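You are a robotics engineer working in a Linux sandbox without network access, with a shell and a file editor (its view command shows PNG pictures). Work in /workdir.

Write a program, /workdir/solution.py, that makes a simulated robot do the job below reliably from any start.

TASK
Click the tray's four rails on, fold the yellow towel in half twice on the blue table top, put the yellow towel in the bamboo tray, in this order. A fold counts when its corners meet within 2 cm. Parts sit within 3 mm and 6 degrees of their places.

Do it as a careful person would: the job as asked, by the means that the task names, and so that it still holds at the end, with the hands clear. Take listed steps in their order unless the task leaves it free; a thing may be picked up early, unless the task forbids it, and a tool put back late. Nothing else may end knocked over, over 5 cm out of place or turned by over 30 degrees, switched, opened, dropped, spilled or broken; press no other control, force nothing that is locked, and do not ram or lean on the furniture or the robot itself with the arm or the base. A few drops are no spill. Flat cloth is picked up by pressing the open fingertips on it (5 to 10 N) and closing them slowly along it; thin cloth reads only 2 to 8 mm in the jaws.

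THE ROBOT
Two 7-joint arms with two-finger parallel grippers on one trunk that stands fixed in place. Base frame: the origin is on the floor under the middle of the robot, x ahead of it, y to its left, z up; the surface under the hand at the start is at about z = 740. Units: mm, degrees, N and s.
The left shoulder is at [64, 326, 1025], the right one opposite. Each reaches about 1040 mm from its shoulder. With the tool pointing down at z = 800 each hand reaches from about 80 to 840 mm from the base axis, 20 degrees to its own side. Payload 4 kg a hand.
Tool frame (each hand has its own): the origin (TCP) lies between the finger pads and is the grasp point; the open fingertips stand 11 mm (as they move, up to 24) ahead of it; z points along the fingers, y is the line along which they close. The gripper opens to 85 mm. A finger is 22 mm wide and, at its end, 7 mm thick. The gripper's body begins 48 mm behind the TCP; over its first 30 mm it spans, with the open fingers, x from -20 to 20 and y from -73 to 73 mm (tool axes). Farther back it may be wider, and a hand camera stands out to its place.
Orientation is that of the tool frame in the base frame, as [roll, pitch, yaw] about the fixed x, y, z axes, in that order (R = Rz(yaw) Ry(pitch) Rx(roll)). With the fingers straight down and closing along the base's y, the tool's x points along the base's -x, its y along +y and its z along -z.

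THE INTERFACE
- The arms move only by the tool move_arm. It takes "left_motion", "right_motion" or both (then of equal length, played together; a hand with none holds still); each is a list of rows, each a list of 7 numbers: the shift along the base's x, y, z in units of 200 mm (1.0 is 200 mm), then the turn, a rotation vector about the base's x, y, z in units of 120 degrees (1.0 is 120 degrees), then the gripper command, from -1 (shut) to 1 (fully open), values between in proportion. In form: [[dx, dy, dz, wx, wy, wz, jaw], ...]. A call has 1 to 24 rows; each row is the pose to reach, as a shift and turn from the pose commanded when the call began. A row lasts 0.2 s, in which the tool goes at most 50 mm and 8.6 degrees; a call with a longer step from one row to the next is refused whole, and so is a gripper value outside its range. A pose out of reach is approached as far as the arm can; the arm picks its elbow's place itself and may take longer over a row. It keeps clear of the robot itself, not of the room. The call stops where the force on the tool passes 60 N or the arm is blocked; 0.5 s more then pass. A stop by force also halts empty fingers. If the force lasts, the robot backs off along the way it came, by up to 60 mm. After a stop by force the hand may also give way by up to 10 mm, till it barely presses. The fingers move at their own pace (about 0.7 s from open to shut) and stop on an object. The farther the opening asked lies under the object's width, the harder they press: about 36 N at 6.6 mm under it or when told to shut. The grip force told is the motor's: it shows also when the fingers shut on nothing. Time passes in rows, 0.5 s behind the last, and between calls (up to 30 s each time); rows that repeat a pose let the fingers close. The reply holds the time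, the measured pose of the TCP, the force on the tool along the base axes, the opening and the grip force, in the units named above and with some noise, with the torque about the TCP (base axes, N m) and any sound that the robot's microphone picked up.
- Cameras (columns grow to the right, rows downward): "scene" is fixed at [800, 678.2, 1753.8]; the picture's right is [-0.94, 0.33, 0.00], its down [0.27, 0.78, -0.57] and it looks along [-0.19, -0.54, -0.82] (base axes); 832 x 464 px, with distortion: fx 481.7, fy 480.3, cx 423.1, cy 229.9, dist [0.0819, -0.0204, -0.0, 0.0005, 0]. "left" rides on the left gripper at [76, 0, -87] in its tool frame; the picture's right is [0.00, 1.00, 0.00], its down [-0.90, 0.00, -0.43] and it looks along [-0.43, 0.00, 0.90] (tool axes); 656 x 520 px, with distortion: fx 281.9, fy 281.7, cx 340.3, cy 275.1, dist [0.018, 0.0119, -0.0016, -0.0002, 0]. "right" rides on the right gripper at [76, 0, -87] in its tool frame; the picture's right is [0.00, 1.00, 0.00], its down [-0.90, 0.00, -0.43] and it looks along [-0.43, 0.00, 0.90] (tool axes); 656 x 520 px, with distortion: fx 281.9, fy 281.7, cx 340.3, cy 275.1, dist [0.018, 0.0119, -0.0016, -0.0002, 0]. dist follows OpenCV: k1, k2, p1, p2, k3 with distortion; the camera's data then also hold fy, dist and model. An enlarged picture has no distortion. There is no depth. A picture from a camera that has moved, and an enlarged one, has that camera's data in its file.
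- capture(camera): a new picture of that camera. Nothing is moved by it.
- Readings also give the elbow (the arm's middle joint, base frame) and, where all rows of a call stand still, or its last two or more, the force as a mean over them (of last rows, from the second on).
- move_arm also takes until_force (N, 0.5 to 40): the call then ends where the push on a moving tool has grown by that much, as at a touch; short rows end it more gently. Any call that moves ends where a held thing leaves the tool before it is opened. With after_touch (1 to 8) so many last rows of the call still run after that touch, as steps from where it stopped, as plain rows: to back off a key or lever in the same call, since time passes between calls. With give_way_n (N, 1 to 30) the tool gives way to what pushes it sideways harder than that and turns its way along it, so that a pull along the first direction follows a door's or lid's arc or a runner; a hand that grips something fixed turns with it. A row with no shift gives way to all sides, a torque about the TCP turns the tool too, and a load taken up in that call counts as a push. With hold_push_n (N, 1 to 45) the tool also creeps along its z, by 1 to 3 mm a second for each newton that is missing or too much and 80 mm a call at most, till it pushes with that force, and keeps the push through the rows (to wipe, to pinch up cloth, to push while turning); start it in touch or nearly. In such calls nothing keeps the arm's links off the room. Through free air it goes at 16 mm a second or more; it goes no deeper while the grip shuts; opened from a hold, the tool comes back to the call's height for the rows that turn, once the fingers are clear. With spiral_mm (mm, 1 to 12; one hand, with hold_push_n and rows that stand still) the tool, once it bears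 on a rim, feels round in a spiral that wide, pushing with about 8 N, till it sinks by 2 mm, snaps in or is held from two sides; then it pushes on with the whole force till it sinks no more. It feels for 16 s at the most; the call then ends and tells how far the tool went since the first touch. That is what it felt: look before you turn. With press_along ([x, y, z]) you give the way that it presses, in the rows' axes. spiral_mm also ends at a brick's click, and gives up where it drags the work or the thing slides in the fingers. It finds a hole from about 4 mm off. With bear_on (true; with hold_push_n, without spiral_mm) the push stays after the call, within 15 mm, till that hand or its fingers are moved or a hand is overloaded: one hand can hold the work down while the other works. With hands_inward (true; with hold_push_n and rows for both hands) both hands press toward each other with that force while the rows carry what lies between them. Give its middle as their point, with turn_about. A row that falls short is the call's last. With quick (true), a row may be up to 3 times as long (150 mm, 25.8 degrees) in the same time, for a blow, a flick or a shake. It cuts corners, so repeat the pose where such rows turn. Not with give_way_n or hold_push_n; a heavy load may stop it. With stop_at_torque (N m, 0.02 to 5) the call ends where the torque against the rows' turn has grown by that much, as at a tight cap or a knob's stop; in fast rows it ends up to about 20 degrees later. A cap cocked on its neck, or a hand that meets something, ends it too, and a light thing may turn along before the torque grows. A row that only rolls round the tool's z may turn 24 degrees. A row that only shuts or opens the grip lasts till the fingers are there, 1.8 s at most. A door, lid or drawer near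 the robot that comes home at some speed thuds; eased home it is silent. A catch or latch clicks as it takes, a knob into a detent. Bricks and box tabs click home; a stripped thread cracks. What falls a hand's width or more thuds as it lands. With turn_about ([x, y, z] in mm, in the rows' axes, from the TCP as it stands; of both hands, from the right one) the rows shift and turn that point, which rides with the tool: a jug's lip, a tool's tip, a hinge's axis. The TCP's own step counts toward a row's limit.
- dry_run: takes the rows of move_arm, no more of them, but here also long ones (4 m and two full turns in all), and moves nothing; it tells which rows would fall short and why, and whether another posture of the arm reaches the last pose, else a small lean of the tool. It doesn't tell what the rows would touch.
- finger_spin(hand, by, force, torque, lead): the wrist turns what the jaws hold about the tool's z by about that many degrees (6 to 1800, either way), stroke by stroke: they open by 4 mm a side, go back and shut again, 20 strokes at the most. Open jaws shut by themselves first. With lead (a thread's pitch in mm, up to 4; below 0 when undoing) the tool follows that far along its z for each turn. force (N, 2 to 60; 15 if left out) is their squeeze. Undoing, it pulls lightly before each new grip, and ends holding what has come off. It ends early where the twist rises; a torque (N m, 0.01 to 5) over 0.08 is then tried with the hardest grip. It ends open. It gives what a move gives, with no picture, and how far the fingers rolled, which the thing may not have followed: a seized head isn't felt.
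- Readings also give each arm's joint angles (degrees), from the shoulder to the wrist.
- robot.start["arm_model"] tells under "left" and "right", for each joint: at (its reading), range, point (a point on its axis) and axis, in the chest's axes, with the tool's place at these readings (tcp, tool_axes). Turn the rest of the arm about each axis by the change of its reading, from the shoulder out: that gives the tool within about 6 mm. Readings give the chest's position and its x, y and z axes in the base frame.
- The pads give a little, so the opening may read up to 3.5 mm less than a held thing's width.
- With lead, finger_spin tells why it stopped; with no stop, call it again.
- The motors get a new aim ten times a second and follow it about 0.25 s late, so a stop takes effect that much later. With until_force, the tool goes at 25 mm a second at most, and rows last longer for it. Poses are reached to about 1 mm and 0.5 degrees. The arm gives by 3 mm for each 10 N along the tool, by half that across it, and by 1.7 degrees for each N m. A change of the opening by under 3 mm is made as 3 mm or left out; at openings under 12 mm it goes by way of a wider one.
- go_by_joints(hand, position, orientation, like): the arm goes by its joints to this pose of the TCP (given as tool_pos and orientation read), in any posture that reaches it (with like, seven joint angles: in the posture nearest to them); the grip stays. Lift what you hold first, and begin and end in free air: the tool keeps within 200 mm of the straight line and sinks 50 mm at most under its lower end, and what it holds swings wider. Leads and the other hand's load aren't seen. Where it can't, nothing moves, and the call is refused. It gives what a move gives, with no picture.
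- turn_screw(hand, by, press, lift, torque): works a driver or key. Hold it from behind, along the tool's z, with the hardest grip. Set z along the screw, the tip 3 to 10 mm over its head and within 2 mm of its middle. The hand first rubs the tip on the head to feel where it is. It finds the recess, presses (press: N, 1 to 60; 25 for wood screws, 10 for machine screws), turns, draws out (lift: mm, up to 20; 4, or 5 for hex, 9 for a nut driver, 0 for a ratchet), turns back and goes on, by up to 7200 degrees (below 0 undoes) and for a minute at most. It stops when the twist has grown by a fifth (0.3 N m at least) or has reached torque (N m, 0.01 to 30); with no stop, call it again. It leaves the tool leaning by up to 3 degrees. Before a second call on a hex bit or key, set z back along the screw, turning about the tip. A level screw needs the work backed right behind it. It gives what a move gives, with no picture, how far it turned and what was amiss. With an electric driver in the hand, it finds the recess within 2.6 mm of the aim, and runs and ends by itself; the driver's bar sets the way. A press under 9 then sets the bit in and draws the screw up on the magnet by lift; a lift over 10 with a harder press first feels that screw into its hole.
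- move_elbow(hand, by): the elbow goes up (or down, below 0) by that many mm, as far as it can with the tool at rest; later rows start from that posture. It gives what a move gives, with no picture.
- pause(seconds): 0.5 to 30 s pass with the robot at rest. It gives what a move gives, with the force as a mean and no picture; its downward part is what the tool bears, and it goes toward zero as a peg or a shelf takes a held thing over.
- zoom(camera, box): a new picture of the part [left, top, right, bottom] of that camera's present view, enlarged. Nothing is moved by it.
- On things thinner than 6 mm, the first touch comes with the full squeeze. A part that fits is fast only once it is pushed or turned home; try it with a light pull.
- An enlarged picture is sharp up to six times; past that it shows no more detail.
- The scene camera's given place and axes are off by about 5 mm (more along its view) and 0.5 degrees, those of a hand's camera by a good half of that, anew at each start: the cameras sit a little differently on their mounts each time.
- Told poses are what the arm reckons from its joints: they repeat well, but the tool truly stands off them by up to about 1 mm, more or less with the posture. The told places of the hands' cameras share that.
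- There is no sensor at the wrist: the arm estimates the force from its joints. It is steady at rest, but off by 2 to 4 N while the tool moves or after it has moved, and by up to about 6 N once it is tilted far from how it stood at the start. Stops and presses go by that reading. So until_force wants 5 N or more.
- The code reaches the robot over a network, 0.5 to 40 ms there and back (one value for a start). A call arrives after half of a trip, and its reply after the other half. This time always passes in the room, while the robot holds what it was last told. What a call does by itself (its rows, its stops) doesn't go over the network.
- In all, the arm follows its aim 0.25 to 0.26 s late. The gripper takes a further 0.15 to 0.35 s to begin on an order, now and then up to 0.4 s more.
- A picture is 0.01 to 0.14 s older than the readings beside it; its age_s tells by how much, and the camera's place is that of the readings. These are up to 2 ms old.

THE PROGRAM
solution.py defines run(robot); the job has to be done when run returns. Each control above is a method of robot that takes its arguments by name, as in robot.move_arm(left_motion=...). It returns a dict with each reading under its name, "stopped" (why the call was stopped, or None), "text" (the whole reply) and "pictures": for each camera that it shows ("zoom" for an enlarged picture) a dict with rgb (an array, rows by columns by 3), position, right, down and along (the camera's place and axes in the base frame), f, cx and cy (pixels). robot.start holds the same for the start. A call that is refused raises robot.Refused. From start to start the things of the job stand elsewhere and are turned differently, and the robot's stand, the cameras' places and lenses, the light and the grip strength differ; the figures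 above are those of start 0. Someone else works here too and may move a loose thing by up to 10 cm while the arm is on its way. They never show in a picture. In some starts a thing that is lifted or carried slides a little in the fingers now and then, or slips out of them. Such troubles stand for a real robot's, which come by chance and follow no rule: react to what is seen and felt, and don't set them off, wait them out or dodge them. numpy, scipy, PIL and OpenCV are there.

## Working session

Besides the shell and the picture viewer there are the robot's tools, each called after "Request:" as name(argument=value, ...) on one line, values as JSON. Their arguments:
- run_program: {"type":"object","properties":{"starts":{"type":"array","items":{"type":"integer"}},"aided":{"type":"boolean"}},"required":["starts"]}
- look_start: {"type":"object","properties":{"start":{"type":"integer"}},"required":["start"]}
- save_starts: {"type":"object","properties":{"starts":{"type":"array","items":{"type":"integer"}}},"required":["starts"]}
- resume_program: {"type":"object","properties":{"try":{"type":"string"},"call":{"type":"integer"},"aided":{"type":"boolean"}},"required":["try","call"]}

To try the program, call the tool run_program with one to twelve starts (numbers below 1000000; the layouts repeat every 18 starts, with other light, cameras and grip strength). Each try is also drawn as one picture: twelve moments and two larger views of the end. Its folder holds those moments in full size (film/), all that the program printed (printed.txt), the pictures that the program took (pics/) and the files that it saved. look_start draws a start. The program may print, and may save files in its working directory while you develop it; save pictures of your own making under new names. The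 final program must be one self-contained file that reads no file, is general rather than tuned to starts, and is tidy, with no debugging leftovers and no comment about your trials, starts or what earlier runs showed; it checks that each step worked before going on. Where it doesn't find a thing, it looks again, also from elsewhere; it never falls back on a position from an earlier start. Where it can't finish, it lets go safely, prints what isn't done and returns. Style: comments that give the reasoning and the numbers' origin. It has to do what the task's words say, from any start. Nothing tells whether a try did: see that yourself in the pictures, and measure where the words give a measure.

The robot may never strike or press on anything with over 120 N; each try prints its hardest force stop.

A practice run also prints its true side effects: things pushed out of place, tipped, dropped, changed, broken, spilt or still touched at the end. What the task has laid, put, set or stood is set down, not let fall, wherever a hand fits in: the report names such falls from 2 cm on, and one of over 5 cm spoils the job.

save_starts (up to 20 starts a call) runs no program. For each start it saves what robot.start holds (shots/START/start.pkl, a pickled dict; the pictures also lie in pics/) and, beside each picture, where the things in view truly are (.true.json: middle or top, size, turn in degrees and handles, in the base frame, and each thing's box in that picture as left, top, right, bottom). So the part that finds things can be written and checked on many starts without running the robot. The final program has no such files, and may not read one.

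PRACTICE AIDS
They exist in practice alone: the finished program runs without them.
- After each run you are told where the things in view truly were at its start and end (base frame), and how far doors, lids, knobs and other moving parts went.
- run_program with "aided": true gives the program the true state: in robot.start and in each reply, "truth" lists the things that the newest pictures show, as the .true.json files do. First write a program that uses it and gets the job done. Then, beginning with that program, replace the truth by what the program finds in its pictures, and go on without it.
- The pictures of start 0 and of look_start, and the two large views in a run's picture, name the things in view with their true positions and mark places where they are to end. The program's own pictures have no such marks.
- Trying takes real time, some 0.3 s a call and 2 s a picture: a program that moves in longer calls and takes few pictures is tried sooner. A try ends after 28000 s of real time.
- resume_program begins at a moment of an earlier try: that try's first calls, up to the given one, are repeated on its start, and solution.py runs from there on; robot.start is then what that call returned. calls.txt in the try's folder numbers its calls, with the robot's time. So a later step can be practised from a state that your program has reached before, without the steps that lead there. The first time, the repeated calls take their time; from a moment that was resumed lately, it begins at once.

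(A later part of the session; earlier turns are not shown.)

```bash
cd /workdir/dev; cat towel.py towelwork.py
```

```text
# ---------------------------------------------------------------- seeing the towel

TOWEL = np.array([450.0, 313.0])    # length and width, measured flat
CELL = 2.0


class Shape(namedtuple("Shape", "corners faults")):
    """A quadrilateral. Side k runs from corner k to the next; its fault is how far the outline strays from it."""

    def side(self, k):
        return self.corners[k % 4], self.corners[(k + 1) % 4]

    def side_middle(self, k):
        return np.mean(self.side(k), axis=0)

    @property
    def size(self):
        """From side 2 to side 0, and from side 3 to side 1."""
        return np.array([dist(self.side_middle(k), self.side_middle(k + 2)) for k in (0, 1)])

    @property
    def lengths(self):
        return np.array([dist(*self.side(k)) for k in range(4)])

    @property
    def skew(self):
        """The difference of the diagonals."""
        return abs(dist(*self.corners[::2]) - dist(*self.corners[1::2]))


def tray_box(tray):
    return np.array([at(tray[:2] + u * way(tray[2]) * TRAY_HALF[0] + v * across(way(tray[2])) * TRAY_HALF[1], z)
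                     for u in (-1, 1) for v in (-1, 1) for z in (TABLE_Z, RAIL_TOP)])


def fourfold(image):
    """Edge directions as complex numbers that are alike for edges at right angles."""
    g = ndimage.gaussian_filter(image, 0.8, order=(1, 0)) + 1j * ndimage.gaussian_filter(image, 0.8, order=(0, 1))
    return g ** 4 / (np.abs(g) ** 2 + 1e-9)


class Cloth:
    """The towel from above, on a map of the top whose rows run along x and whose columns run along y."""

    def __init__(self, bench, view, z=TABLE_Z + 2):
        level = grid(bench.table, 0, TABLE_HALF + 60, z, CELL)
        self.view, self.xy = view, level[..., :2]
        red, self.yellow, seen = view.sample(level, view.red), view.sample(level, view.yellow), view.shows(level)
        dyed = view.sample(level, view.dyed) > 0.5
        # On the blue, all that is reddish is towel. Before wood or the floor only its dye tells it.
        on_blue = seen & (bench.inside(level) > 5) & (view.sample(level, view.region(tray_box(bench.tray))) == 0)
        mask = ndimage.binary_closing(ndimage.binary_opening(dyed, disc(1)), disc(5)) | (on_blue & (red > 0.2))
        labels, count = ndimage.label(ndimage.binary_opening(mask, disc(1)))
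        self.mask = ndimage.binary_fill_holes(labels == 1 + np.bincount(labels[dyed], minlength=count + 2)[1:].argmax())
        self.area = self.mask.sum() * CELL ** 2 / TOWEL.prod()      # as a share of the flat towel's
        if self.area < 0.05:
            raise Mishap("the towel is not in the picture")
        self.middle = self.xy[self.mask].mean(0)
        self.whole = seen[ndimage.binary_dilation(self.mask, disc(2))].all()
        self.weave = fourfold(self.yellow) * ndimage.binary_erosion(self.mask, disc(2))
        contour = max(cv2.findContours(self.mask.astype(np.uint8), cv2.RETR_EXTERNAL, cv2.CHAIN_APPROX_NONE)[0], key=len)
        cells = tuple(contour[:, 0, ::-1].T)
        self.outline = self.xy[cells]
        # The share of a disc round a point of the outline that is cloth: a quarter at a corner, half on a hem.
        share = cv2.filter2D(self.mask.astype(np.float32), -1, disc(20) / disc(20).sum())[cells]
        share += np.linspace(0, 1e-4, len(share))       # no ties
        self.pointed = ramp(-share, -0.40, -0.27) * (share == ndimage.minimum_filter1d(share, 41, mode="wrap"))

    def inner(self, k):
        """A point well on the cloth behind point k of the outline."""
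        return self.xy[self.mask & (np.linalg.norm(self.xy - self.outline[k], axis=2) < 42)].mean(0)

    def has_moved(self, view):
        """Whether that picture shows blue top well within the outline, or dye well outside it."""
        level = np.dstack([self.xy, np.full(self.mask.shape, TABLE_Z + 2)])
        depth = CELL * (ndimage.distance_transform_edt(self.mask) - ndimage.distance_transform_edt(~self.mask))
        blue, dyed = view.sample(level, view.blue) > 0.9, view.sample(level, view.dyed) > 0.9
        # What stands up from the top seems to lie farther out, the more so the lower the camera is.
        margin = 10 if self.shape(0).faults.max() < 8 and self.area > 0.4 else 70
        return (blue & (depth > margin / 3 + 3)).sum() + (dyed & (depth < -margin)).sum() > 150

    def shape(self, toward):
        """The four straight sides that the outline keeps to most. Side 0 faces along the plaid, about
        toward that heading; the others follow to the left. Cloth shears, so each side may be askew."""
        heading = toward + wrap(np.degrees(np.angle(self.weave.sum())) / 4 - toward, 90)
        lines = []
        for k in range(4):
            normals = way(heading + 90 * k + np.arange(-12.0, 12.1))
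            out = self.outline @ normals
            levels = out.max(0) - np.arange(0.0, 36.0)[:, None]
            votes = (np.abs(out[:, None] - levels) < 2.5).sum(0)
            i, j = np.unravel_index(votes.argmax(), votes.shape)
            on = self.outline[np.abs(out[:, j] - levels[i, j]) < 4]
            normal = np.linalg.eigh(np.cov(on.T) + 100 * np.eye(2) - 100 * np.outer(normals[:, j], normals[:, j]))[1][:, 0]
            normal *= np.sign(normal @ normals[:, j])
            lines.append([*normal, on.mean(0) @ normal + CELL / 2])
        lines = np.array(lines)
        corners = np.array([np.linalg.solve(lines[[k - 1, k], :2], lines[[k - 1, k], 2]) for k in range(4)])
        gaps = [np.linalg.norm(np.linspace(a, b, 60)[:, None] - self.outline, axis=2).min(1).max()
                for a, b in zip(corners, np.roll(corners, -1, 0))]
        return Shape(corners, np.maximum(gaps, (self.outline @ lines[:, :2].T - lines[:, 2]).max(0)))


# ---------------------------------------------------------------- handling cloth

def tray_gap(bench, xy):
    """How far xy lies from the tray's outline."""
    local = (np.asarray(xy) - bench.tray[:2]) @ np.array([way(bench.tray[2]), across(way(bench.tray[2]))]).T
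    return np.linalg.norm(np.maximum(np.abs(local) - TRAY_HALF, 0), axis=-1)


def near_x(bench):
    """How near to the robot cloth may lie."""
    return max(bench.table[0] - TABLE_HALF[0] + 25, 390.0)


def free_y(bench, width, wanted):
    """The y nearest to wanted at which cloth of that width lies clear of the tray and of the top's left edge."""
    return min(max(wanted, tray_box(bench.tray)[:, 1].max() + width / 2 + 30),
               bench.table[1] + TABLE_HALF[1] - width / 2 - 40)


def see_towel(bench, distance=420.0):
    """The whole towel in one picture of the right hand's camera, which is the calibrated one."""
    xy = bench.table - [50, 0] if bench.towel is None else bench.towel
    for shift in (None, (-60, 120), (-60, -200), (80, 0), (-120, 260)):
        if shift:
            xy, distance = bench.table + shift, 540.0
        for _ in range(3):
            view = bench.look_at("right", xy, distance)
            update_tray(bench, view)
            try:
                cloth = Cloth(bench, view)
            except Mishap:
                break
            bench.towel = cloth.middle
            if cloth.whole and dist(cloth.middle, xy) < 100:
                return cloth
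            xy, distance = cloth.middle, min(distance + 70 * (not cloth.whole), 560.0)
    raise Stuck("the towel was not found")


def hover(bench, poses, height=110.0):
    """Bring the hands named over these poses, with the other one out of the way."""
    bench.go_empty(30, **{h: changed(poses[h], shift=height * UP) if h in poses else aside(h) for h in HANDS})


def press_on(bench, cloth, poses, force):
    """Set the fingertips on the cloth, after a last look that it still lies as it did."""
    hover(bench, poses)
    if cloth.has_moved(bench.look(max(poses))):
        raise Mishap("the towel has been moved")
    bench.move(**poses)
    bench.move(**{h: bench.q[h] for h in poses}, rest=6, hold_push_n=force, press_along=DOWN)


def carry(bench, stations, step=18.0):
    """Take the held cloth through these poses of the hands, and make sure that it is still held."""
    bench.move(**{h: [s[h] for s in stations] for h in stations[0]}, step=step)
    if min(bench.width(h) for h in stations[0]) < 0.7:
        raise Mishap("the cloth slipped from the fingers")


def let_go(bench):
    """Open the hands and draw them back. One that is blocked by the other gets a second turn."""
    for hand in 2 * HANDS:
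        try:
            if bench.q[hand][6] < 30:
                bench.grip(hand, 50)
            q = bench.q[hand]
            if q[2] < CARRY_Z:
                bench.move(**{hand: reaching(hand, tip_of(q) + [0, 15 * SIDE[hand], CARRY_Z + 40 - q[2]], q[3], q[4:6], q[6])})
        except Mishap:
            pass


# ---------------------------------------------------------------- spreading the towel

CORNERS = np.array([(1, -1), (1, 1), (-1, 1), (-1, -1)])      # by the signs of x and y


def plan_slide(bench, tracks):
    """For one or two tracks of equal length: the poses of the hands that can follow them, or None."""
    if len(tracks) == 2:        # the left hand rather takes what lies left, or farther out
        tracks = sorted(tracks, key=lambda t: -np.mean(t, axis=0) @ way(55))
        choices = [dict(zip(HANDS, order)) for order in (tracks, tracks[::-1])]
    else:
        choices = [{h: tracks[0]} for h in sorted(HANDS, key=lambda h: dist(SHOULDER[h][:2], np.mean(tracks[0], axis=0)))]
    for choice in choices:
        line = choice["left"][0] - choice["right"][0] if len(choice) == 2 else np.array([0.0, 200.0])
        # Side by side the hands need 150 mm; for less they lean apart.
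        lean = max(0.0, 150 - np.linalg.norm(line)) / 4 * unit(line)
        plan = {h: [reaching(h, at(xy, TABLE_Z + 8), heading_near(h, track[0], angle(line) - 90, 180), -SIDE[h] * lean, 0)
                    for xy in track] for h, track in choice.items()}
        over = {h: changed(plan[h][0], shift=(0, 0, 110)) if h in plan else aside(h) for h in HANDS}
        if bench.can_do([over] + [{**over, **{h: plan[h][i] for h in plan}} for i in range(len(tracks[0]))]):
            return plan
    return None


def slide(bench, cloth, plan):
    """Press shut fingertips on the cloth with 7 N and slide them along. A pinch near a corner would
    curl it for good; a fingertip just slips once the cloth is taut."""
    press_on(bench, cloth, {h: plan[h][0] for h in plan}, 7)
    bench.move(**{h: [changed(q, shift=(bench.q[h][2] - plan[h][0][2]) * UP) for q in plan[h][1:]] for h in plan},
               step=12, hold_push_n=7, press_along=DOWN)
    bench.move(**{h: changed(plan[h][-1], shift=80 * UP) for h in plan})
    bench.part()
    bench.move(**{h: changed(bench.q[h], opening=85) for h in plan})


def handle(bench, cloth, corner):
    """Where to press on the cloth to draw out that corner (signs of x and y), and how surely it is one."""
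    out = (cloth.outline - cloth.middle) * corner
    merit = out.sum(1) / 280 + cloth.pointed
    merit[(out.min(1) < 0) | (tray_gap(bench, cloth.outline) < 40) | (bench.inside(cloth.outline) < 10)] = -1
    k = merit.argmax()
    return cloth.outline[k] + 16 * unit(cloth.inner(k) - cloth.outline[k]), max(cloth.pointed[k], 0.3) * (merit[k] > 0)


def draw_out(bench, cloth, size, drawn):
    """Slide the two corners that gain most by it to where the flat towel has them. drawn counts, for each
    corner, how much it has been drawn lately: one that did not follow must not be tried for ever."""
    half = size / 2
    centre = np.array([near_x(bench) + half[0], free_y(bench, size[1], 30)])
    starts, sure = map(np.array, zip(*(handle(bench, cloth, corner) for corner in CORNERS)))
    goals = centre + CORNERS * (half - 12)
    strokes = []
    for picks in ([0, 1], [1, 2], [2, 3], [3, 0], [0, 2], [1, 3], [0], [1], [2], [3]):
        if sure[picks].min() == 0 or (len(picks) == 2 and dist(*starts[picks]) < 70):
            continue
        # Cloth can't be pushed. So the hands part first, and then go on only along the line between them.
        shift = np.zeros(2)
        for k in picks:
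            shift = np.where((starts[k] - goals[k] - shift) * CORNERS[k] > 0, starts[k] - goals[k], shift)
        ends = goals[picks] + shift * (CORNERS[picks].sum(0) != 0)
        gain = sure[picks] ** 2 / (1 + drawn[picks]) @ np.minimum(np.linalg.norm(ends - starts[picks], axis=1) + 5, 120)
        # A pull along a diagonal shears the weave.
        gain *= 0.6 if picks in ([0, 2], [1, 3]) else 1
        strokes.append((gain, picks, [[starts[k], goals[k] + shift, end] for k, end in zip(picks, ends)]))
    for _, picks, tracks in sorted(strokes, key=lambda stroke: -stroke[0]):
        plan = plan_slide(bench, tracks)
        if plan:
            drawn /= 2
            drawn[picks] += 1
            slide(bench, cloth, plan)
            bench.towel = (centre + cloth.middle) / 2
            return
    raise Mishap("no corner of the towel can be reached")


def unroll(bench, cloth, shape, k):
    """Slide that side of the cloth inward: a flap folded under it clings to the table and rolls out."""
    a, b = shape.side(k)
    inward, along = unit(shape.side_middle(k + 2) - shape.side_middle(k)), unit(b - a)
    # The flaps that are left at this stage are up to 50 mm deep, and take twice that to roll out.
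    for spots in ((-110, 110), (0,)):
        plan = plan_slide(bench, [[(a + b) / 2 + s * along + depth * inward for depth in (70, 190)] for s in spots])
        if plan:
            return slide(bench, cloth, plan)


def hem_of(shape):
    """The ends of the short side by which the towel is taken, for the left hand and for the right."""
    return shape.side(1 if shape.size[0] < shape.size[1] else 2)


def spread(bench):
    """Work the towel until it lies open and within reach. Ripples do no harm, for it is hung up next; flaps do."""
    drawn, unrolled, before = np.zeros(4), np.zeros(4), 0.0
    for stroke in range(24):
        try:
            cloth = see_towel(bench)
            shape = cloth.shape(0)
            size = TOWEL if shape.size[0] > 380 else TOWEL[::-1]
            short = np.tile(size[::-1], 2) - shape.lengths
            # The cloth bends over about 25 mm, so no flap is smaller; a stubborn towel is allowed more by and by.
            allowed = 9 + max(stroke - 12, 0) / 2
            tucked = shape.faults.max() > allowed or short.max() > allowed + 6
            placed = all(in_reach(h, pose(at(corner + 28 * unit(cloth.middle - corner), 820), 0))
                         and bench.inside(corner) > 12 for h, corner in zip(HANDS, hem_of(shape)))
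            if not tucked and shape.skew < 25 and placed:
                return cloth, shape
            if tucked and 0.8 < cloth.area < before + 0.08:
                k = np.argmax(shape.faults + np.maximum(np.roll(short, 1), np.roll(short, -1)) / 2 - 15 * unrolled)
                unrolled[k] += 1
                drawn[:], before = 0, 0.0
                unroll(bench, cloth, shape, k)
            else:
                before = cloth.area
                draw_out(bench, cloth, size, drawn)
        except Mishap as mishap:
            print("Trying again, because", mishap)
            let_go(bench)
    raise Stuck("the towel would not lie flat")
```

```bash
cd /workdir/dev; cat tray.py railwork.py
```

```text
# ---------------------------------------------------------------- seeing the tray

TRAY_HALF = np.array([150.0, 113.0])     # outer half length and half width
RIM = 14.0                               # width of the rim; the pins stand on its middle line
FLOOR_Z, RIM_Z, RAIL_TOP = 748.0, 766.0, 792.0
LONG, SHORT = 210.0, 140.0               # the rails' lengths


def slot(tray, k):
    """Middle, outward direction and rail length of side k of the tray (x, y, heading of its length)."""
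    out = way(tray[2] + 90.0 * k)
    return tray[:2] + out * (TRAY_HALF[k % 2] - RIM / 2), out, (SHORT, LONG)[k % 2]


def search_tray(view, middle, reach):
    """The rectangle within reach of middle that has bamboo inside and, on most sides, none outside."""
    cell, best = 3.0, (0.0, None)
    level = grid(middle, 0, (reach + 200, reach + 200), RIM_Z - 8, cell)
    # The towel counts half: it may lie in the tray, but folded once it is also just the tray's size.
    wood = view.sample(level, ramp(view.red, 0.15, 0.3) * (1 - ramp(view.yellow - view.red, 0.3, 0.45) / 2) * view.seen)
    blue = view.sample(level, view.blue)
    n = len(level)
    length, width = np.round(2 * TRAY_HALF / cell).astype(int)
    for heading in np.arange(0.0, 180.0, 2.0):
        turn = cv2.getRotationMatrix2D(((n - 1) / 2, (n - 1) / 2), -heading, 1.0)
        w, b = cv2.warpAffine(wood, turn, (n, n)), cv2.warpAffine(blue, turn, (n, n))
        # The neighbouring table is wood too: only blue all round tells the tray from it.
        blue_within = cv2.blur(b, (width, length))
        ring = (cv2.blur(b, (width + 10, length + 10)) * (width + 10) * (length + 10)
                - blue_within * width * length) / (10 * (width + length + 10))
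        score = (cv2.blur(w, (width, length)) - 4 * blue_within).clip(0) ** 2 * ring
        i, j = np.unravel_index(score.argmax(), score.shape)
        if score[i, j] > best[0]:
            u, v = (np.array([i, j]) - (n - 1) / 2) * cell
            best = (score[i, j], np.array([*(middle + u * way(heading) + v * across(way(heading))), heading]))
    return best[1] if best[0] > 0.2 else None


def tray_outline(view, tray, filled, span):
    """Pixels on the tray's outline against the blue top, each with its side and height."""
    found = []
    for k in range(4):
        _, out, length = slot(tray, k)
        base = tray[:2] + out * TRAY_HALF[k % 2]
        outside = (view.place[:2] - base) @ out
        if abs(outside) < 6:
            continue
        z = TABLE_Z if outside > 0 else RIM_Z       # from outside, the wall's foot is the outline
        t = np.arange(-TRAY_HALF[1 - k % 2] + 6, TRAY_HALF[1 - k % 2] - 5, 3.0)
        if k in filled and outside < 0:
            t = t[np.abs(t) > length / 2 + 4]
        points = at(base, z) + t[:, None] * at(across(out), 0)
        normals = np.tile(at(out, 0), (len(t), 1))
        points = points + view.edges(points, normals, span)[:, None] * normals
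        sides = points[:, None] + np.array([-2.5, 2.5])[None, :, None] * normals[:, None]
        red, yellow = view.sample(sides, view.red), view.sample(sides, view.yellow)
        bamboo = (yellow[:, 0] - red[:, 0] > -0.03) & (yellow[:, 0] - red[:, 0] < 0.35)
        good = view.shows(sides).all(1) & (red[:, 0] - red[:, 1] > 0.17) & bamboo
        found += [(*uv, k, z) for uv in view.pixels(points[good])]
    return np.array(found).reshape(-1, 4)


def fit_tray(views, tray, filled, mount=None):
    """Refine the tray's pose on its outline. Given a mount and views from several headings, the
    camera's mounting error is solved with it. The pose is None if too little of the outline fits."""
    x = np.concatenate([tray, [0.0], [] if mount is None else mount])
    for span in (12.0, 5.0, 2.5):
        outlines = [tray_outline(v, x[:3], filled, span) for v in views]
        if sum(map(len, outlines)) < 20:
            return None, mount

        def misses(x):
            parts = []
            for view, o in zip(views, outlines):
                if mount is not None:
                    view.correct(x[4:])
                side = o[:, 2].astype(int)
                p = view.on_level(o[:, :2], o[:, 3])[:, :2] - x[:2]
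                parts.append((p * way(x[2] + 90.0 * side).T).sum(1) - TRAY_HALF[side % 2] - x[3])
            # x[3] takes up the blur of the edge; the mount is told to about 3 mm and 0.3 degrees.
            parts.append(x[3:] / np.array([0.3, 3, 3, 3, 0.3, 0.3, 0.3])[:len(x) - 3])
            return np.concatenate(parts)

        x = least_squares(misses, x, loss="soft_l1", f_scale=0.3).x
    side = np.concatenate([o[:, 2] for o in outlines]) % 2
    close = np.abs(misses(x)[:len(side)]) < 1.2
    if close.mean() < 0.7 or min((close & (side == a)).sum() for a in (0, 1)) < 10:
        return None, mount
    return x[:3], (None if mount is None else x[4:])


# ---------------------------------------------------------------- handling the tray

BAR_AHEAD = 12.0        # an upright rail's bar is held this far ahead of the TCP: the pads cover it
SEATED_Z = RIM_Z + BAR_HEIGHT[UPRIGHT] + BAR_AHEAD      # the TCP's height on a rail that is home
CARRY_Z = 865.0         # clear of the crumpled towel, which stands 70 high


def rails_shown(view, tray, sides):
    evidence = (2 * rail_coloured(view) - 1) * view.seen
    return {k for k in sides if rail_score(view, evidence, seated_rail(tray, k))[1] > 0.45}


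def update_tray(bench, *views):
    """Measure the tray afresh, and search round its old place if someone has moved it.
    Its sides keep their numbers."""
    tray, _ = fit_tray(views, bench.tray, bench.filled)
    if tray is None:
        rough = search_tray(views[0], bench.tray[:2], 160)
        if rough is None:
            return False
        rough[2] = bench.tray[2] + wrap(rough[2] - bench.tray[2], 180)
        tray, _ = fit_tray(views, rough, bench.filled)
    # The towel, folded once, has the tray's size, but it has no rails.
    if tray is None or (len(bench.filled) == 4 and not rails_shown(views[0], tray, bench.filled)):
        return False
    bench.tray = tray
    return True


def locate_tray(bench):
    """Look for the tray where it was, then over the whole top. Returns the picture that showed it."""
    for shift in (None, (-50, -280), (60, -330), (-60, -60), (-120, -400)):
        if shift:
            rough = search_tray(bench.look_at("right", bench.table + shift, 540), bench.table + shift, 330)
            if rough is None:
                continue
            if bench.tray is not None:
                rough[2] = bench.tray[2] + wrap(rough[2] - bench.tray[2], 180)
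            bench.tray = rough
        if bench.tray is not None:
            view = bench.look_at("right", bench.tray[:2], 430)
            if update_tray(bench, view):
                return view
    raise Stuck("the tray was not found")


def calibrate_on_tray(bench, hand):
    """The pins take a rail only within 1.5 mm, and a camera's told place is off by 3. Seen from
    three headings the tray must stay put, which gives the camera's true place."""
    for attempt in range(4):
        try:
            if attempt or bench.tray is None:
                locate_tray(bench)
            bearing = outward(hand, bench.tray)
            views = [bench.look_at(hand, bench.tray[:2], 300 + 25 * attempt, bearing + SIDE[hand] * turn)
                     for turn in (-120, 0, 120)]
        except Mishap as mishap:
            print("Trying again, because", mishap)
            continue
        tray, mount = fit_tray(views, bench.tray, bench.filled, np.zeros(6))
        if tray is not None:
            bench.tray, bench.mount[hand] = tray, mount
            return bench.go_empty(left=aside("left"))
    raise Stuck("the tray could not be measured")


def drag_tray(bench, goal):
    """Slide the tray to that pose by the middle of one side, and see where it came to stand."""
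    for _ in range(3):
        start = bench.tray.copy()
        if dist(start[:2], goal[:2]) < 12 and abs(goal[2] - start[2]) < 5:
            return
        stages = [start + (goal - start) * t for t in np.linspace(0, 1, 7)]
        # The side that stays nearest the shoulder is the surest to be in reach all the way.
        k = min(range(4), key=lambda k: max(dist(slot(t, k)[0], (420, -326)) for t in stages))
        z = SEATED_Z - 2 if k in bench.filled else FLOOR_Z + TIP + 4
        middle, out, _ = slot(stages[3], k)
        heading = heading_near("right", middle, angle(across(out)), 180) - stages[3][2]
        path = [pose(at(slot(t, k)[0], z), heading + t[2], opening=0) for t in stages]
        bench.move(right=changed(path[0], at(path[0], CARRY_Z), opening=40))
        if not take_hold(bench, "right", changed(path[0], opening=40)):
            locate_tray(bench)
            continue
        try:
            bench.move(right=path[1:], step=12, turn=4)
        finally:
            bench.grip("right", 40)
            bench.lift("right", CARRY_Z)
        locate_tray(bench)
    if dist(bench.tray[:2], goal[:2]) > 25 or abs(goal[2] - bench.tray[2]) > 12:
        raise Mishap("the tray did not follow the hand")


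def take_hold(bench, hand, q):
    """Come down on a rail or the tray's rim, feeling for the last stretch, and shut the jaws on it."""
    bench.move(**{hand: changed(q, shift=-30 * axes(q)[:, 2])})
    # The fingertips may meet the tray's floor or the table a little early, but nothing higher.
    if not bench.move(**{hand: q}, step=5, until_force=12) or bench.q[hand][2] < q[2] + 11:
        bench.grip(hand, 0)
        if holds_bar(bench, hand):
            return True
        bench.grip(hand, q[6])
    bench.lift(hand, CARRY_Z)
    return False


def holds_bar(bench, hand):
    return bench.q[hand][6] < 5 and 10 < bench.width(hand) < 22     # 13 to 15, or 19 over its edges


# ---------------------------------------------------------------- clicking the rails on

def can_reach(hand, xy):
    return in_reach(hand, pose(at(xy, CARRY_Z), 0))


def rail_ends(rail):
    return rail.middle[:2] + np.outer([1, -1], way(rail.heading)) * rail.length / 2


def hand_for(rail):
    """Only the right hand reaches the tray, and it needs the rail upright; the left can turn one over to it."""
    return "right" if rail.roll == UPRIGHT else "left"


def measure_rail(bench, hand, rough):
    """Look at a rail from the side and from above. That tells how it lies and, after a fall, how high."""
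    heading = heading_near(hand, rough.middle, rough.heading, 180)
    side = across(way(heading))
    side *= np.sign(side @ ([480, 100 * SIDE[hand]] - rough.middle[:2]))
    views = [bench.look_at(hand, rough.middle[:2] + s * side, 320, heading) for s in (180, 0)][::-1]
    close = find_rails(views[0], bench, rough.middle[:2], 60, 1)
    if not close:
        return None
    rail = close[0][0]
    round_it = grid(rail.middle, rail.heading, (rail.length / 2 + 15, 32), TABLE_Z, 8.0)[:, [0, -1]]
    alone = ((views[0].sample(round_it, views[0].red) < 0.15) | (bench.inside(round_it) < 12)).mean() > 0.95
    rail = fit_rail([(v, rail_evidence(v, bench)) for v in views], rail, TABLE_Z if alone else TABLE_Z + 70)
    if alone or foot_of(rail) < TABLE_Z + 6:
        rail = rail._replace(middle=at(rail.middle, TABLE_Z + BAR_HEIGHT[rail.roll]), pitch=0.0)
    return rail


def loose_rails(bench, skip):
    """Rough places of loose rails: those in the overview, then those that show from elsewhere."""
    def ranked(views):
        found = [f for v in views for f in find_rails(v, bench, v.place[:2] - [60, 0], 450, 6 - len(bench.filled))]
        # One that fell on the tray is in the way. Lying ones come next: they leave room to move the others.
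        found.sort(key=lambda f: (f[1] < 0.3, dist(f[0].middle[:2], bench.tray[:2]) > 190,
                                  f[0].roll != LYING, f[0].middle[1]))
        return [rail for rail, _ in found]

    first = ranked(bench.overview)
    yield from first[skip:] + first[:skip]
    for hand, shift in (("left", (90, 200)), ("right", (90, -200)), ("left", (-170, 50)), ("right", (-120, -380))):
        yield from ranked([bench.look_at(hand, bench.table + shift, 480)])


def spot_rail(bench, skip):
    """A loose rail and the hand that is to take it, which has measured it."""
    for rough in loose_rails(bench, skip):
        hand = hand_for(rough)
        if not can_reach(hand, rough.middle):
            hand = min(HANDS, key=lambda h: dist(rough.middle, SHOULDER[h]))
        rail = measure_rail(bench, hand, rough)
        if rail and hand_for(rail) != hand and can_reach(OTHER[hand], rail.middle):
            hand = OTHER[hand]
            rail = measure_rail(bench, hand, rail)
        if rail:
            return hand, rail
    raise Mishap("no loose rail was found")


def pick_rail(bench, hand, rail, along, lean=(0.0, 0.0)):
    """Take the rail that far from its middle along its heading and lift it. Returns the grasp."""
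    point = rail.middle + along * axis_of(rail)
    lean = lean + np.clip(rail.pitch, -25, 25) * way(rail.heading)
    q = reaching(hand, point, heading_near(hand, rail.middle, rail.heading, 180), lean, 34)
    # A rail that lies flat is taken with the fingertips 2 mm over the table.
    q[:3] = point - axes(q)[:, 2] * (BAR_AHEAD if rail.roll == UPRIGHT else TIP + 2 - BAR_HEIGHT[rail.roll])
    bench.move(**{hand: changed(q, shift=-90 * axes(q)[:, 2])})
    if not take_hold(bench, hand, q):
        raise Mishap("the jaws missed the rail")
    q = bench.q[hand].copy()
    bench.lift(hand, CARRY_Z)
    return q


def free_place(bench, hand):
    """Middle and heading for a rail on the open top, where both hands reach it."""
    cell = 5.0
    level = grid((520, 0), 0, (300, 450), TABLE_Z, cell)
    votes = sum(v.sample(level, 2.0 * v.blue - v.seen) for v in bench.overview)
    room = ndimage.distance_transform_edt((votes > 0) & (bench.inside(level) > 20)) * cell
    spots = np.array([p for p in level[::3, ::3, :2].reshape(-1, 2)
                      if p[0] > 330 and all(dist(p, SHOULDER[h][:2]) < 670 for h in HANDS)])
    places = []
    for heading in range(0, 180, 15):
        line = spots[:, None] + np.linspace(-LONG / 2, LONG / 2, 15)[:, None] * way(heading)
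        clear = ndimage.map_coordinates(room, np.moveaxis(line - level[0, 0, :2], 2, 0) / cell, order=1).min(1)
        # 55 mm all round is room enough; beyond that the shorter way is better.
        merit = np.minimum(clear, 55) - 0.01 * np.linalg.norm(spots - bench.q[hand][:2], axis=1)
        places.append((merit.max(), heading, spots[merit.argmax()]))
    _, heading, spot = max(places)
    return spot, heading_near(hand, spot, heading, 180)


def set_down(bench, hand, along=0.0):
    """Put the held rail, whose middle lies that far toward the camera, on a free part of the top."""
    spot, heading = free_place(bench, hand)
    q = pose(at(spot - along * way(heading), CARRY_Z), heading, opening=0)
    bench.lift(hand, CARRY_Z)
    bench.move(**{hand: q})
    bench.move(**{hand: changed(q, at(q, 800))})
    bench.move(**{hand: changed(q, at(q, 752))}, step=5, until_force=6)
    bench.grip(hand, 36)
    bench.lift(hand, CARRY_Z)


def move_rail(bench, hand, rail, shift):
    """Move a rail into the open: from the top's edge, from on top of something, or toward the other hand.
    shift moves the grasp along it."""
    ends = rail_ends(rail)
    inner = 1.0 if bench.inside(ends[0]) > bench.inside(ends[1]) else -1.0
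    along = np.clip(shift + inner * (rail.length / 2 - 60) * (bench.inside(ends).min() < 12),
                    35 - rail.length / 2, rail.length / 2 - 35)     # between the posts
    point, side = rail.middle[:2] + along * way(rail.heading), across(way(rail.heading))
    # Things stand 6 cm beyond the edge, and the knuckles are as wide: the hand leans away from them.
    side *= np.sign(bench.inside(point - side) - bench.inside(point + side))
    grasp = pick_rail(bench, hand, rail, along, 15 * side * (bench.inside(point) < 30))
    set_down(bench, hand, -along * way(rail.heading) @ way(grasp[3]))


def hand_over(bench, rail):
    """The left hand takes the rail and passes it to the right one. Each leans 45 degrees toward the
    other, so the rail comes a quarter turn nearer to upright."""
    grasp = pick_rail(bench, "left", rail, -30.0)      # between the middle and a short rail's post
    place = np.array([max(bench.table[0] - 120, 480.0), bench.table[1] + 30, CARRY_Z + 15])
    turned = abs(wrap(grasp[3] - rail.heading)) > 90
    giver = pose(place, -180.0 * turned, (0, -45), 0)
    giver[:3] += [-30, 0, 0] - axes(giver)[:, 2] * (grasp[2] - rail.middle[2])
    taker = pose(place, 0, (0, 45), 40)
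    taker[:3] += [12, 0, 0] - axes(taker)[:, 2] * BAR_AHEAD
    ready = changed(taker, shift=-90 * axes(taker)[:, 2])
    bench.move(left=giver, right=ready)
    bench.move(right=taker, step=25)
    bench.grip("right", 0)
    if not holds_bar(bench, "right"):
        bench.grip("right", 40)
        bench.move(right=ready)
        raise Mishap("the right hand missed the rail")
    bench.grip("left", 40)
    bench.move(left=changed(bench.q["left"], shift=-90 * axes(giver)[:, 2]))


def rail_in_hand(view, q, length):
    """How far toward the camera the held rail's middle lies from the TCP, from where its end shows."""
    evidence = (2 * rail_coloured(view) - 1) * view.seen
    shifts = np.arange(-40.0, 106.0 - length / 2, 0.25)     # the picture ends 107 ahead of the TCP
    rails = [Rail(q[:3] + at(s * way(q[3]), -BAR_AHEAD), q[3], length, UPRIGHT) for s in shifts]
    merits = [(evidence[window] * cover).sum() for window, cover in (rail_mask(view, r) for r in rails)]
    k = int(np.argmax(ndimage.gaussian_filter1d(merits, 2.0)))
    if not 4 < k < len(shifts) - 4 or rail_score(view, evidence, rails[k])[1] < -0.1:
        raise Mishap("the rail does not sit right in the hand")
    return shifts[k] + 1.2      # its rounded end makes it look that much shorter


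def seat_rail(bench, length):
    """Press the rail that the right hand holds onto the pins of a free side, until it clicks."""
    sides = [k for k in range(4) if k not in bench.filled and slot(bench.tray, k)[2] == length]
    if not sides:
        raise Mishap("the rail's length was misjudged")
    k = max(sides, key=lambda k: dist(slot(bench.tray, k)[0], SHOULDER["right"][:2]))
    for attempt in range(4):
        middle, out, _ = slot(bench.tray, k)
        heading = heading_near("right", middle, angle(across(out)), 180)
        # The whole tray only fits in the picture crosswise. From the last pose, the held rail's end
        # shows against the tray's light floor.
        looks = [(heading, 30, 1000)]
        if length == LONG:
            looks = [(heading_near("right", middle, heading + 90, 180), 30, 1000), (heading, 100, 970)]
        views, before = [], bench.tray
        for turn, back, z in looks:
            bench.move(right=pose(at(before[:2] - back * way(turn), z), turn, opening=0), left=aside("left"))
            views.append(bench.look("right"))
        if not update_tray(bench, *views):
            raise Mishap("the tray is not where it was")
        if dist(before[:2], bench.tray[:2]) > 25:
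            continue
        shift = rail_in_hand(views[-1], bench.q["right"], length)
        middle, out, _ = slot(bench.tray, k)
        heading += wrap(angle(across(out)) - heading, 180)
        # The posts meet the pins' tips 10 mm above home.
        home = pose(at(middle - shift * way(heading), SEATED_Z), heading, opening=0)
        bench.move(right=[changed(home, shift=(0, 0, z)) for z in (60, 28)])
        clicks = bench.clicks
        if bench.move(right=changed(home, shift=(0, 0, -12)), step=3, until_force=8):
            feel = {"spiral_mm": 3} if attempt else {}
            bench.move(right=bench.q["right"], rest=8, hold_push_n=30 + 3 * attempt, **feel)
        if bench.clicks > clicks:
            bench.filled.add(k)
            bench.grip("right", 40)
            bench.lift("right", CARRY_Z)
            return
        bench.lift("right", CARRY_Z)
    raise Mishap("the rail did not click home")


def empty_hands(bench):
    """After a mishap, a rail that a hand still holds goes back on the table."""
    for hand in sorted(HANDS, key=lambda h: holds_bar(bench, h)):
        if holds_bar(bench, hand):
            bench.move(**{OTHER[hand]: aside(OTHER[hand])})
            set_down(bench, hand)
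        elif bench.q[hand][6] < 5 or bench.q[hand][2] < CARRY_Z - 5:
            bench.grip(hand, 40)
            bench.lift(hand, CARRY_Z + 40)


def check_rails(bench):
    """Strike off each side whose rail does not show in its place."""
    view = locate_tray(bench)
    bench.filled = rails_shown(view, bench.tray, bench.filled)


def bring_tray_in_reach(bench):
    sides = [slot(bench.tray, k)[0] for k in range(4) if k not in bench.filled]
    beyond = max(dist(m, SHOULDER["right"][:2]) for m in sides) - 690
    if beyond > 0:
        drag_tray(bench, bench.tray - [*(beyond + 25) * way(outward("right", bench.tray)), 0])
    return beyond > 0


def click_rails_on(bench):
    calibrate_on_tray(bench, "right")
    calibrate_on_tray(bench, "left")
    mishaps = 0     # in a row; what fails again is tried with another grasp, then with another rail
    for _ in range(32):
        try:
            empty_hands(bench)
            if len(bench.filled) == 4:
                check_rails(bench)
            if len(bench.filled) == 4:
                return
            if not update_tray(bench, bench.look_over()[1]):
                locate_tray(bench)
            if bring_tray_in_reach(bench):
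                continue
            hand, rail = spot_rail(bench, mishaps // 5)
            if (mishaps > 1 or hand != hand_for(rail) or foot_of(rail) > TABLE_Z + 1
                    or bench.inside(rail_ends(rail)).min() < 12):
                move_rail(bench, hand, rail, (0, 0, 35, -35, 0)[mishaps % 5])
            elif hand == "left":
                hand_over(bench, rail)
            else:       # a little toward the camera, so that even a long rail's end is in the picture
                pick_rail(bench, hand, rail, 14 * way(heading_near(hand, rail.middle, rail.heading, 180) - rail.heading)[0])
            if holds_bar(bench, "right") and rail.roll != OVERTURNED:
                seat_rail(bench, rail.length)
            mishaps = 0
        except Mishap as mishap:
            print("Trying again, because", mishap)
            mishaps += 1
    raise Stuck("not all rails went on")


def survey(bench):
    for hand in HANDS:
        bench.reset_posture(hand, viewing(hand, (560.0, 280.0 * SIDE[hand], TABLE_Z), 0, 560))
    bench.move(**{h: changed(bench.q[h], opening=85) for h in HANDS})
    bench.table = find_table([bench.look(hand) for hand in HANDS])
```

```bash
cd /workdir/dev; cat dbg.py cx.py an4.py an5.py; ls ../runs/071_start103 | head -80
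```

```text
# ---- development only
import time as _time, pickle as _pickle, json as _json, functools as _ft, traceback as _tb
_LOG = open('log.txt', 'w'); _B=[None]; _N=[0]; _TRUTH=[[]]
def log(*a):
    with np.printoptions(precision=1, suppress=True, linewidth=250, floatmode='maxprec'):
        t=_B[0].reply['time_s'] if _B[0] is not None and hasattr(_B[0],'reply') else 0
        print(f'[{_N[0]} {t:.0f}s]',*[_fmt(x) for x in a], file=_LOG, flush=True)
def _fmt(x):
    if isinstance(x,(float,np.floating)): return f'{x:.2f}' if abs(x)<10 else f'{x:.1f}'
    if isinstance(x,(tuple,list)): return '('+' '.join(str(_fmt(y)) for y in x)+')'
    if isinstance(x,np.ndarray) and x.size>24: return f'<{x.shape}>'
    if isinstance(x,(View,Bench)): return ''
    return x
print_=print
def print(*a,**k):
    if 'file' not in k: log('PRINT',*a)
    print_(*a,**k)
def truth(name,r=None):
    return [t for t in (_TRUTH[0] if r is None else r.get('truth', [])) if name in t['name'] and 'centre' in t]
class _Robot:
    def __init__(s,r): s.r=r; s.start=r.start; s.Refused=r.Refused
    def __getattr__(s,n):
        f=getattr(s.r,n)
        def g(**k):
            _N[0]+=1; r=f(**k)
            if n in('capture','zoom'): _TRUTH[0]=r.get('truth',[])
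            elif n!='dry_run':
                st=r.get('stopped')
                print_(_N[0],n,round(r['time_s']),*[np.round(r[h+k]).astype(int).tolist() for h in HANDS for k in('_tool_pos','_joint angles','_elbow')],file=_J,flush=True)
                if n=='go_by_joints' and _N[0]>2: log('  reset',k['hand'])
                if (st and 'as much as was asked' not in st) or r.get('heard'): log('  STOP' if st else '  heard',(st or '').replace('; the commanded pose is now the measured one','')[:200],r.get('heard'))
                if 'out of reach' in r['text']: log('  REACH',[l for l in r['text'].split('\n') if 'out of reach' in l or 'joint angles' in l],_B[0].q)
            return r
        return g
_init=Bench.__init__
def _i(self,robot): _B[0]=self; _init(self,_Robot(robot))
Bench.__init__=_i
def trace(*names,after=None):
    for n in names:
        def mk(n,f):
            def g(*a,**k):
                if after is None: log('>',n,*a[1:])
                r=f(*a,**k)
                if after is not None: log('<',n,r,*after(r,*a))
                return r
            return g
        globals()[n]=mk(n,globals()[n])
def brief(A,h,tag=''):
    log('  ',tag,h,A.q[h],'w',A.width(h),'F',np.array(A.reply[h+'_ft_force']))
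def joints(A): log('    joints',np.round(A.reply['left_joint angles']),np.round(A.reply['right_joint angles']))
def _near(name,p):
    T=truth(name)
    if not T: return None
    t=min(T,key=lambda t:dist(t['centre'][:2],p[:2])); return (np.array(t['centre']),t['yaw'],t['tilt'])
trace('move_rail','hand_over','seat_rail','drag_tray','set_down')
trace('measure_rail',after=lambda r,b,h,g:[h,'true',r and _near('rail',r.middle)])
trace('calibrate_on_tray',after=lambda r,b,h:[b.tray,b.mount[h][:3],10*b.mount[h][3:],'true',_near('bamboo',b.tray),'table',b.table])
trace('rail_in_hand',after=lambda r,v,q,l:['true',(lambda t:t and ((t[0][:2]-q[:2])@way(q[3]),(t[0][:2]-q[:2])@across(way(q[3])),q[2]-t[0][2],t[2]))(_near('rail',q)),'tray',_B[0].tray,_near('bamboo',q)])
trace('check_rails',after=lambda r,b:[b.filled])
_J=open('joints.txt','w')
def zoom(bench,point,mm=120):
    p=bench.robot.capture(camera='scene')['pictures']['scene']
    R=np.array([p['right'],p['down'],p['along']]); c=R@(np.array(point,float)-p['position'])
    u,v=p['cx']+p['f']*c[0]/c[2],p['cy']+p['f']*c[1]/c[2]; r=mm*p['f']/c[2]
    return bench.robot.zoom(camera='scene',box=[int(u-r),int(v-r*.7),int(u+r),int(v+r*.7)])


def boot(robot,state=None,n='',hl=0,hr=0):
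    A=Bench(robot)
    if state:
        d=_pickle.load(open(f'/workdir/runs/{state}/state{n}.pkl','rb')); q=d.pop('q'); vars(A).update(d)
        hl,hr=q['left'][3],q['right'][3]
    for h,hd in zip(HANDS,(hl,hr)):
        A.q[h][3]=hd+wrap(A.q[h][3]-hd); A.q[h][6]=A.width(h) if A.width(h)>14 else 0
    return A
def keep(A):
    for f in('state.pkl',f'state{_N[0]}.pkl'): _pickle.dump({k:v for k,v in vars(A).items() if k not in('robot','reply','overview')},open(f,'wb'))
def tc(tag=''):
    t=truth('towel')
    if not t: log(tag,'towel unseen'); return None
    t=t[0]; c=np.array(t['own_corners']); D=np.linalg.norm(c[:,None]-c,axis=2).round().astype(int)
    log(tag,str(c.astype(int).tolist()).replace(', ',','),[D[0,1],D[1,2],D[2,3],D[3,0],D[0,2],D[1,3]],t['lies_open'],int(t['top_z']))
    return c
def tw(A,tag='',cam='scene'):
    A.robot.capture(camera=cam); return tc(tag)
def W(A,tag): log('  ',tag,'w',A.width('left'),A.width('right'),'tips',tip_of(A.q['left']),tip_of(A.q['right']))
def draw(C,size=330):
    v=C.view; L=grid(C.middle,180,(size*.8,size),742,1.4); im=np.clip(v.sample(L,np.exp(v.log)-12),0,255).astype(np.uint8).copy()
    px=lambda p:tuple(int(x) for x in ((L[0,0,:2]-p)/1.4)[::-1])
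    for k in np.flatnonzero(C.pointed): cv2.putText(im,f'{C.pointed[k]:.1f}',px(C.outline[k]),0,.4,(255,255,255),1)
    for t in truth('towel'):
        for i,c in enumerate(t['own_corners']): cv2.circle(im,px(np.array(c[:2])),3,(255,0,0),1)
    if C.shape(0).faults.max()<30: cv2.polylines(im,[np.array([px(p) for p in C.shape(0).corners])],True,(0,255,255),1)
    cv2.putText(im,f'{C.area:.2f}',(4,34),0,.45,(255,255,255),1)
    cv2.imwrite(f'c{_N[0]:03d}.png',im[...,::-1])
_see=see_towel
def see_towel(A,*a):
    C=_see(A,*a); draw(C); keep(A); tc(f'see {C.area:.2f}'); return C
trace('unroll',after=lambda r,b,c,s,k:['side',k,s.faults,s.lengths])
_fmt0=_fmt
def _fmt(x): return '' if isinstance(x,Cloth) else _fmt0(x)
def TC(A):
    A.robot.capture(camera='scene'); t=truth('towel')
    return np.array(t[0]['own_corners']) if t else np.zeros((4,3))
def show(A,tag):
    c=TC(A); D=np.linalg.norm(c[:,None]-c,axis=2).round().astype(int); t=truth('towel')
    log(tag,str((c-[0,0,740]).round().astype(int).tolist()).replace(', ',','),[D[0,1],D[1,2],D[2,3],D[3,0],D[0,2],D[1,3]],'w',A.width('left'),A.width('right'),'tips',str([(tip_of(A.q[h])-[0,0,740]).round().astype(int).tolist() for h in HANDS]).replace(', ',','),'top',t and int(t[0]['top_z']-740)); return c
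def dbg_corners(A,C): log('   corners',list(C.values()))
def dbg_seen(A,g,s): log('   guess',g,'seen',s); show(A,'  under')
def dbg_mark(A,t,pics=1):
    if VERB[0] or t!='open': show(A,'  '+t)
    if PICS and pics:
        for h in HANDS: A.robot.capture(camera=h)
PICS=0
def dbg_trial(A,p,L): log('TRIAL',p,'crease',L); show(A,'  at C')
_carry=carry
def carry(b,st,step=18.):
    _carry(b,st,step)
    if VERB[0] and (len(st)>1 or VERB[0]>1): show(b,'  carried')
VERB=[1]
_pe=pinch_edge
def pinch_edge(b,*a):
    r=_pe(b,*a); show(b,'  pinched'); log('   corners',list(r.values())); return r
import re,sys,glob,json,numpy as np
np.set_printoptions(precision=0,suppress=True)
C=lambda l:np.array(json.loads(re.search(r'\[\[.*?\]\]',l).group(0)),float)
fr=lambda a:np.array([[np.cos(np.radians(a)),np.sin(np.radians(a))],[-np.sin(np.radians(a)),np.cos(np.radians(a))]])
S=lambda v:'(%3d %3d)'%tuple(np.round(v))
mx=lambda c:np.linalg.norm(c[:,None]-c,axis=2).max()
for d in sorted(glob.glob(f'/workdir/runs/{sys.argv[1]}_*')):
    L=open(d+'/log.txt').read().split('\n'); out=d.split('_')[-1]+' '; order=None; tr=[]
    for i,l in enumerate(L):
        if 'RAILS DONE' in l: out+=l.split('DONE')[1][:60]
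        if 'SPREAD' in l: tr=[]; out+='\n  '+l[l.index(' '):][:80]
        if 'TRIAL (' in l: tr.append(l.split('TRIAL')[1].replace('crease','')); held=C(L[i+1])[:,2]
        if 'MISHAP' in l or 'PRINT' in l and 'RAILS DONE' in ''.join(L[:i]): out+='\n  ! '+l[-90:]
        if 'FAILED' in l: out+='\n  FAILED '+[x for x in L if x.strip()][-1][-90:]
        try:
            if 'FOLD1' in l:
                c=C(L[i-1]); o=np.argsort(c[:,1]); order=[*sorted(o[:2],key=lambda k:held[k]),*sorted(o[2:],key=lambda k:held[k])]; c=c[order]
                out+='\n  F1'+''.join(tr)+'\n     P1 %s P2 %s'%(S((c[1]-c[0])[:2]),S((c[3]-c[2])[:2]))+l.split('FOLD1')[1]
            for tag,a in (('FOLD2',65),('CYCLE',65),('STOWED',90)):
                if tag in l:
                    c=C(L[i-1])[order]; r=(c-c[2])[:,:2]@fr(a).T
                    out+='\n  %-6s MAX %2d  P2t %s P1t %s P1b %s '%(tag,round(mx(c)),S(r[3]),S(r[1]),S(r[0]))+l.split(tag)[1].split('[[')[0][:56]
        except Exception as e: out+='\n  ?'+tag
    print(out)
import re,sys,glob,json,numpy as np
C=lambda l:np.array(json.loads(re.search(r'\[\[.*?\]\]',l).group(0)),float)
fr=lambda a:np.array([[np.cos(np.radians(a)),np.sin(np.radians(a)),0],[-np.sin(np.radians(a)),np.cos(np.radians(a)),0],[0,0,1]])
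S=lambda v:'(%3d %3d %3d)'%tuple(np.round(v))
A,B=sys.argv[2:4]
for d in sorted(glob.glob(f'/workdir/runs/{sys.argv[1]}_*')):
    if len(sys.argv)>4 and d.split('start')[-1] not in sys.argv[4:]: continue
    L=open(d+'/log.txt').read().split('\n'); order=None; on=False
    for i,l in enumerate(L):
        if 'TRIAL (' in l: held=C(L[i+1])[:,2]
        if 'FOLD1' in l:
            c=C(L[i-1]); o=np.argsort(c[:,1]); order=[*sorted(o[:2],key=lambda k:held[k]),*sorted(o[2:],key=lambda k:held[k])]
        if A in l: on=True; print(d[-8:])
        if B in l: on=False
        if on and ('DRAG' in l or 'CYCLE' in l): print(l)
        if on and 'tips' in l and order:
            c=C(l)[order]; t=C(l.split('tips')[1]); a=np.degrees(np.arctan2(*(t[0]-t[1])[1::-1])) if np.linalg.norm(t[0]-t[1])<300 else 0
            r=(c-c[2])@fr(a).T
            print('  %-8s P2b-R %s P2t %s P1t %s P1b %s'%(l.split(']')[1].split('[')[0].strip(),S((c[2]-t[1])@fr(a).T),S(r[3]),S(r[1]),S(r[0])),'w',l.split(' w ')[1].split('tips')[0],'z',t[:,2],'top',l.split('top')[1])
c214.png
c227.png
c239.png
c251.png
c265.png
c281.png
c295.png
c309.png
c325.png
c339.png
c353.png
c367.png
c383.png
c398.png
c413.png
c425.png
c439.png
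c455.png
c469.png
c481.png
c496.png
c512.png
c526.png
c540.png
calls.txt
film
film.png
joints.txt
log.txt
pics
printed.txt
solution.py
state.pkl
state201.pkl
state214.pkl
state227.pkl
state239.pkl
state251.pkl
state265.pkl
state281.pkl
state295.pkl
state309.pkl
state325.pkl
state339.pkl
state353.pkl
state367.pkl
state383.pkl
state398.pkl
state413.pkl
state425.pkl
state439.pkl
state455.pkl
state469.pkl
state481.pkl
state496.pkl
state512.pkl
state526.pkl
state540.pkl
```

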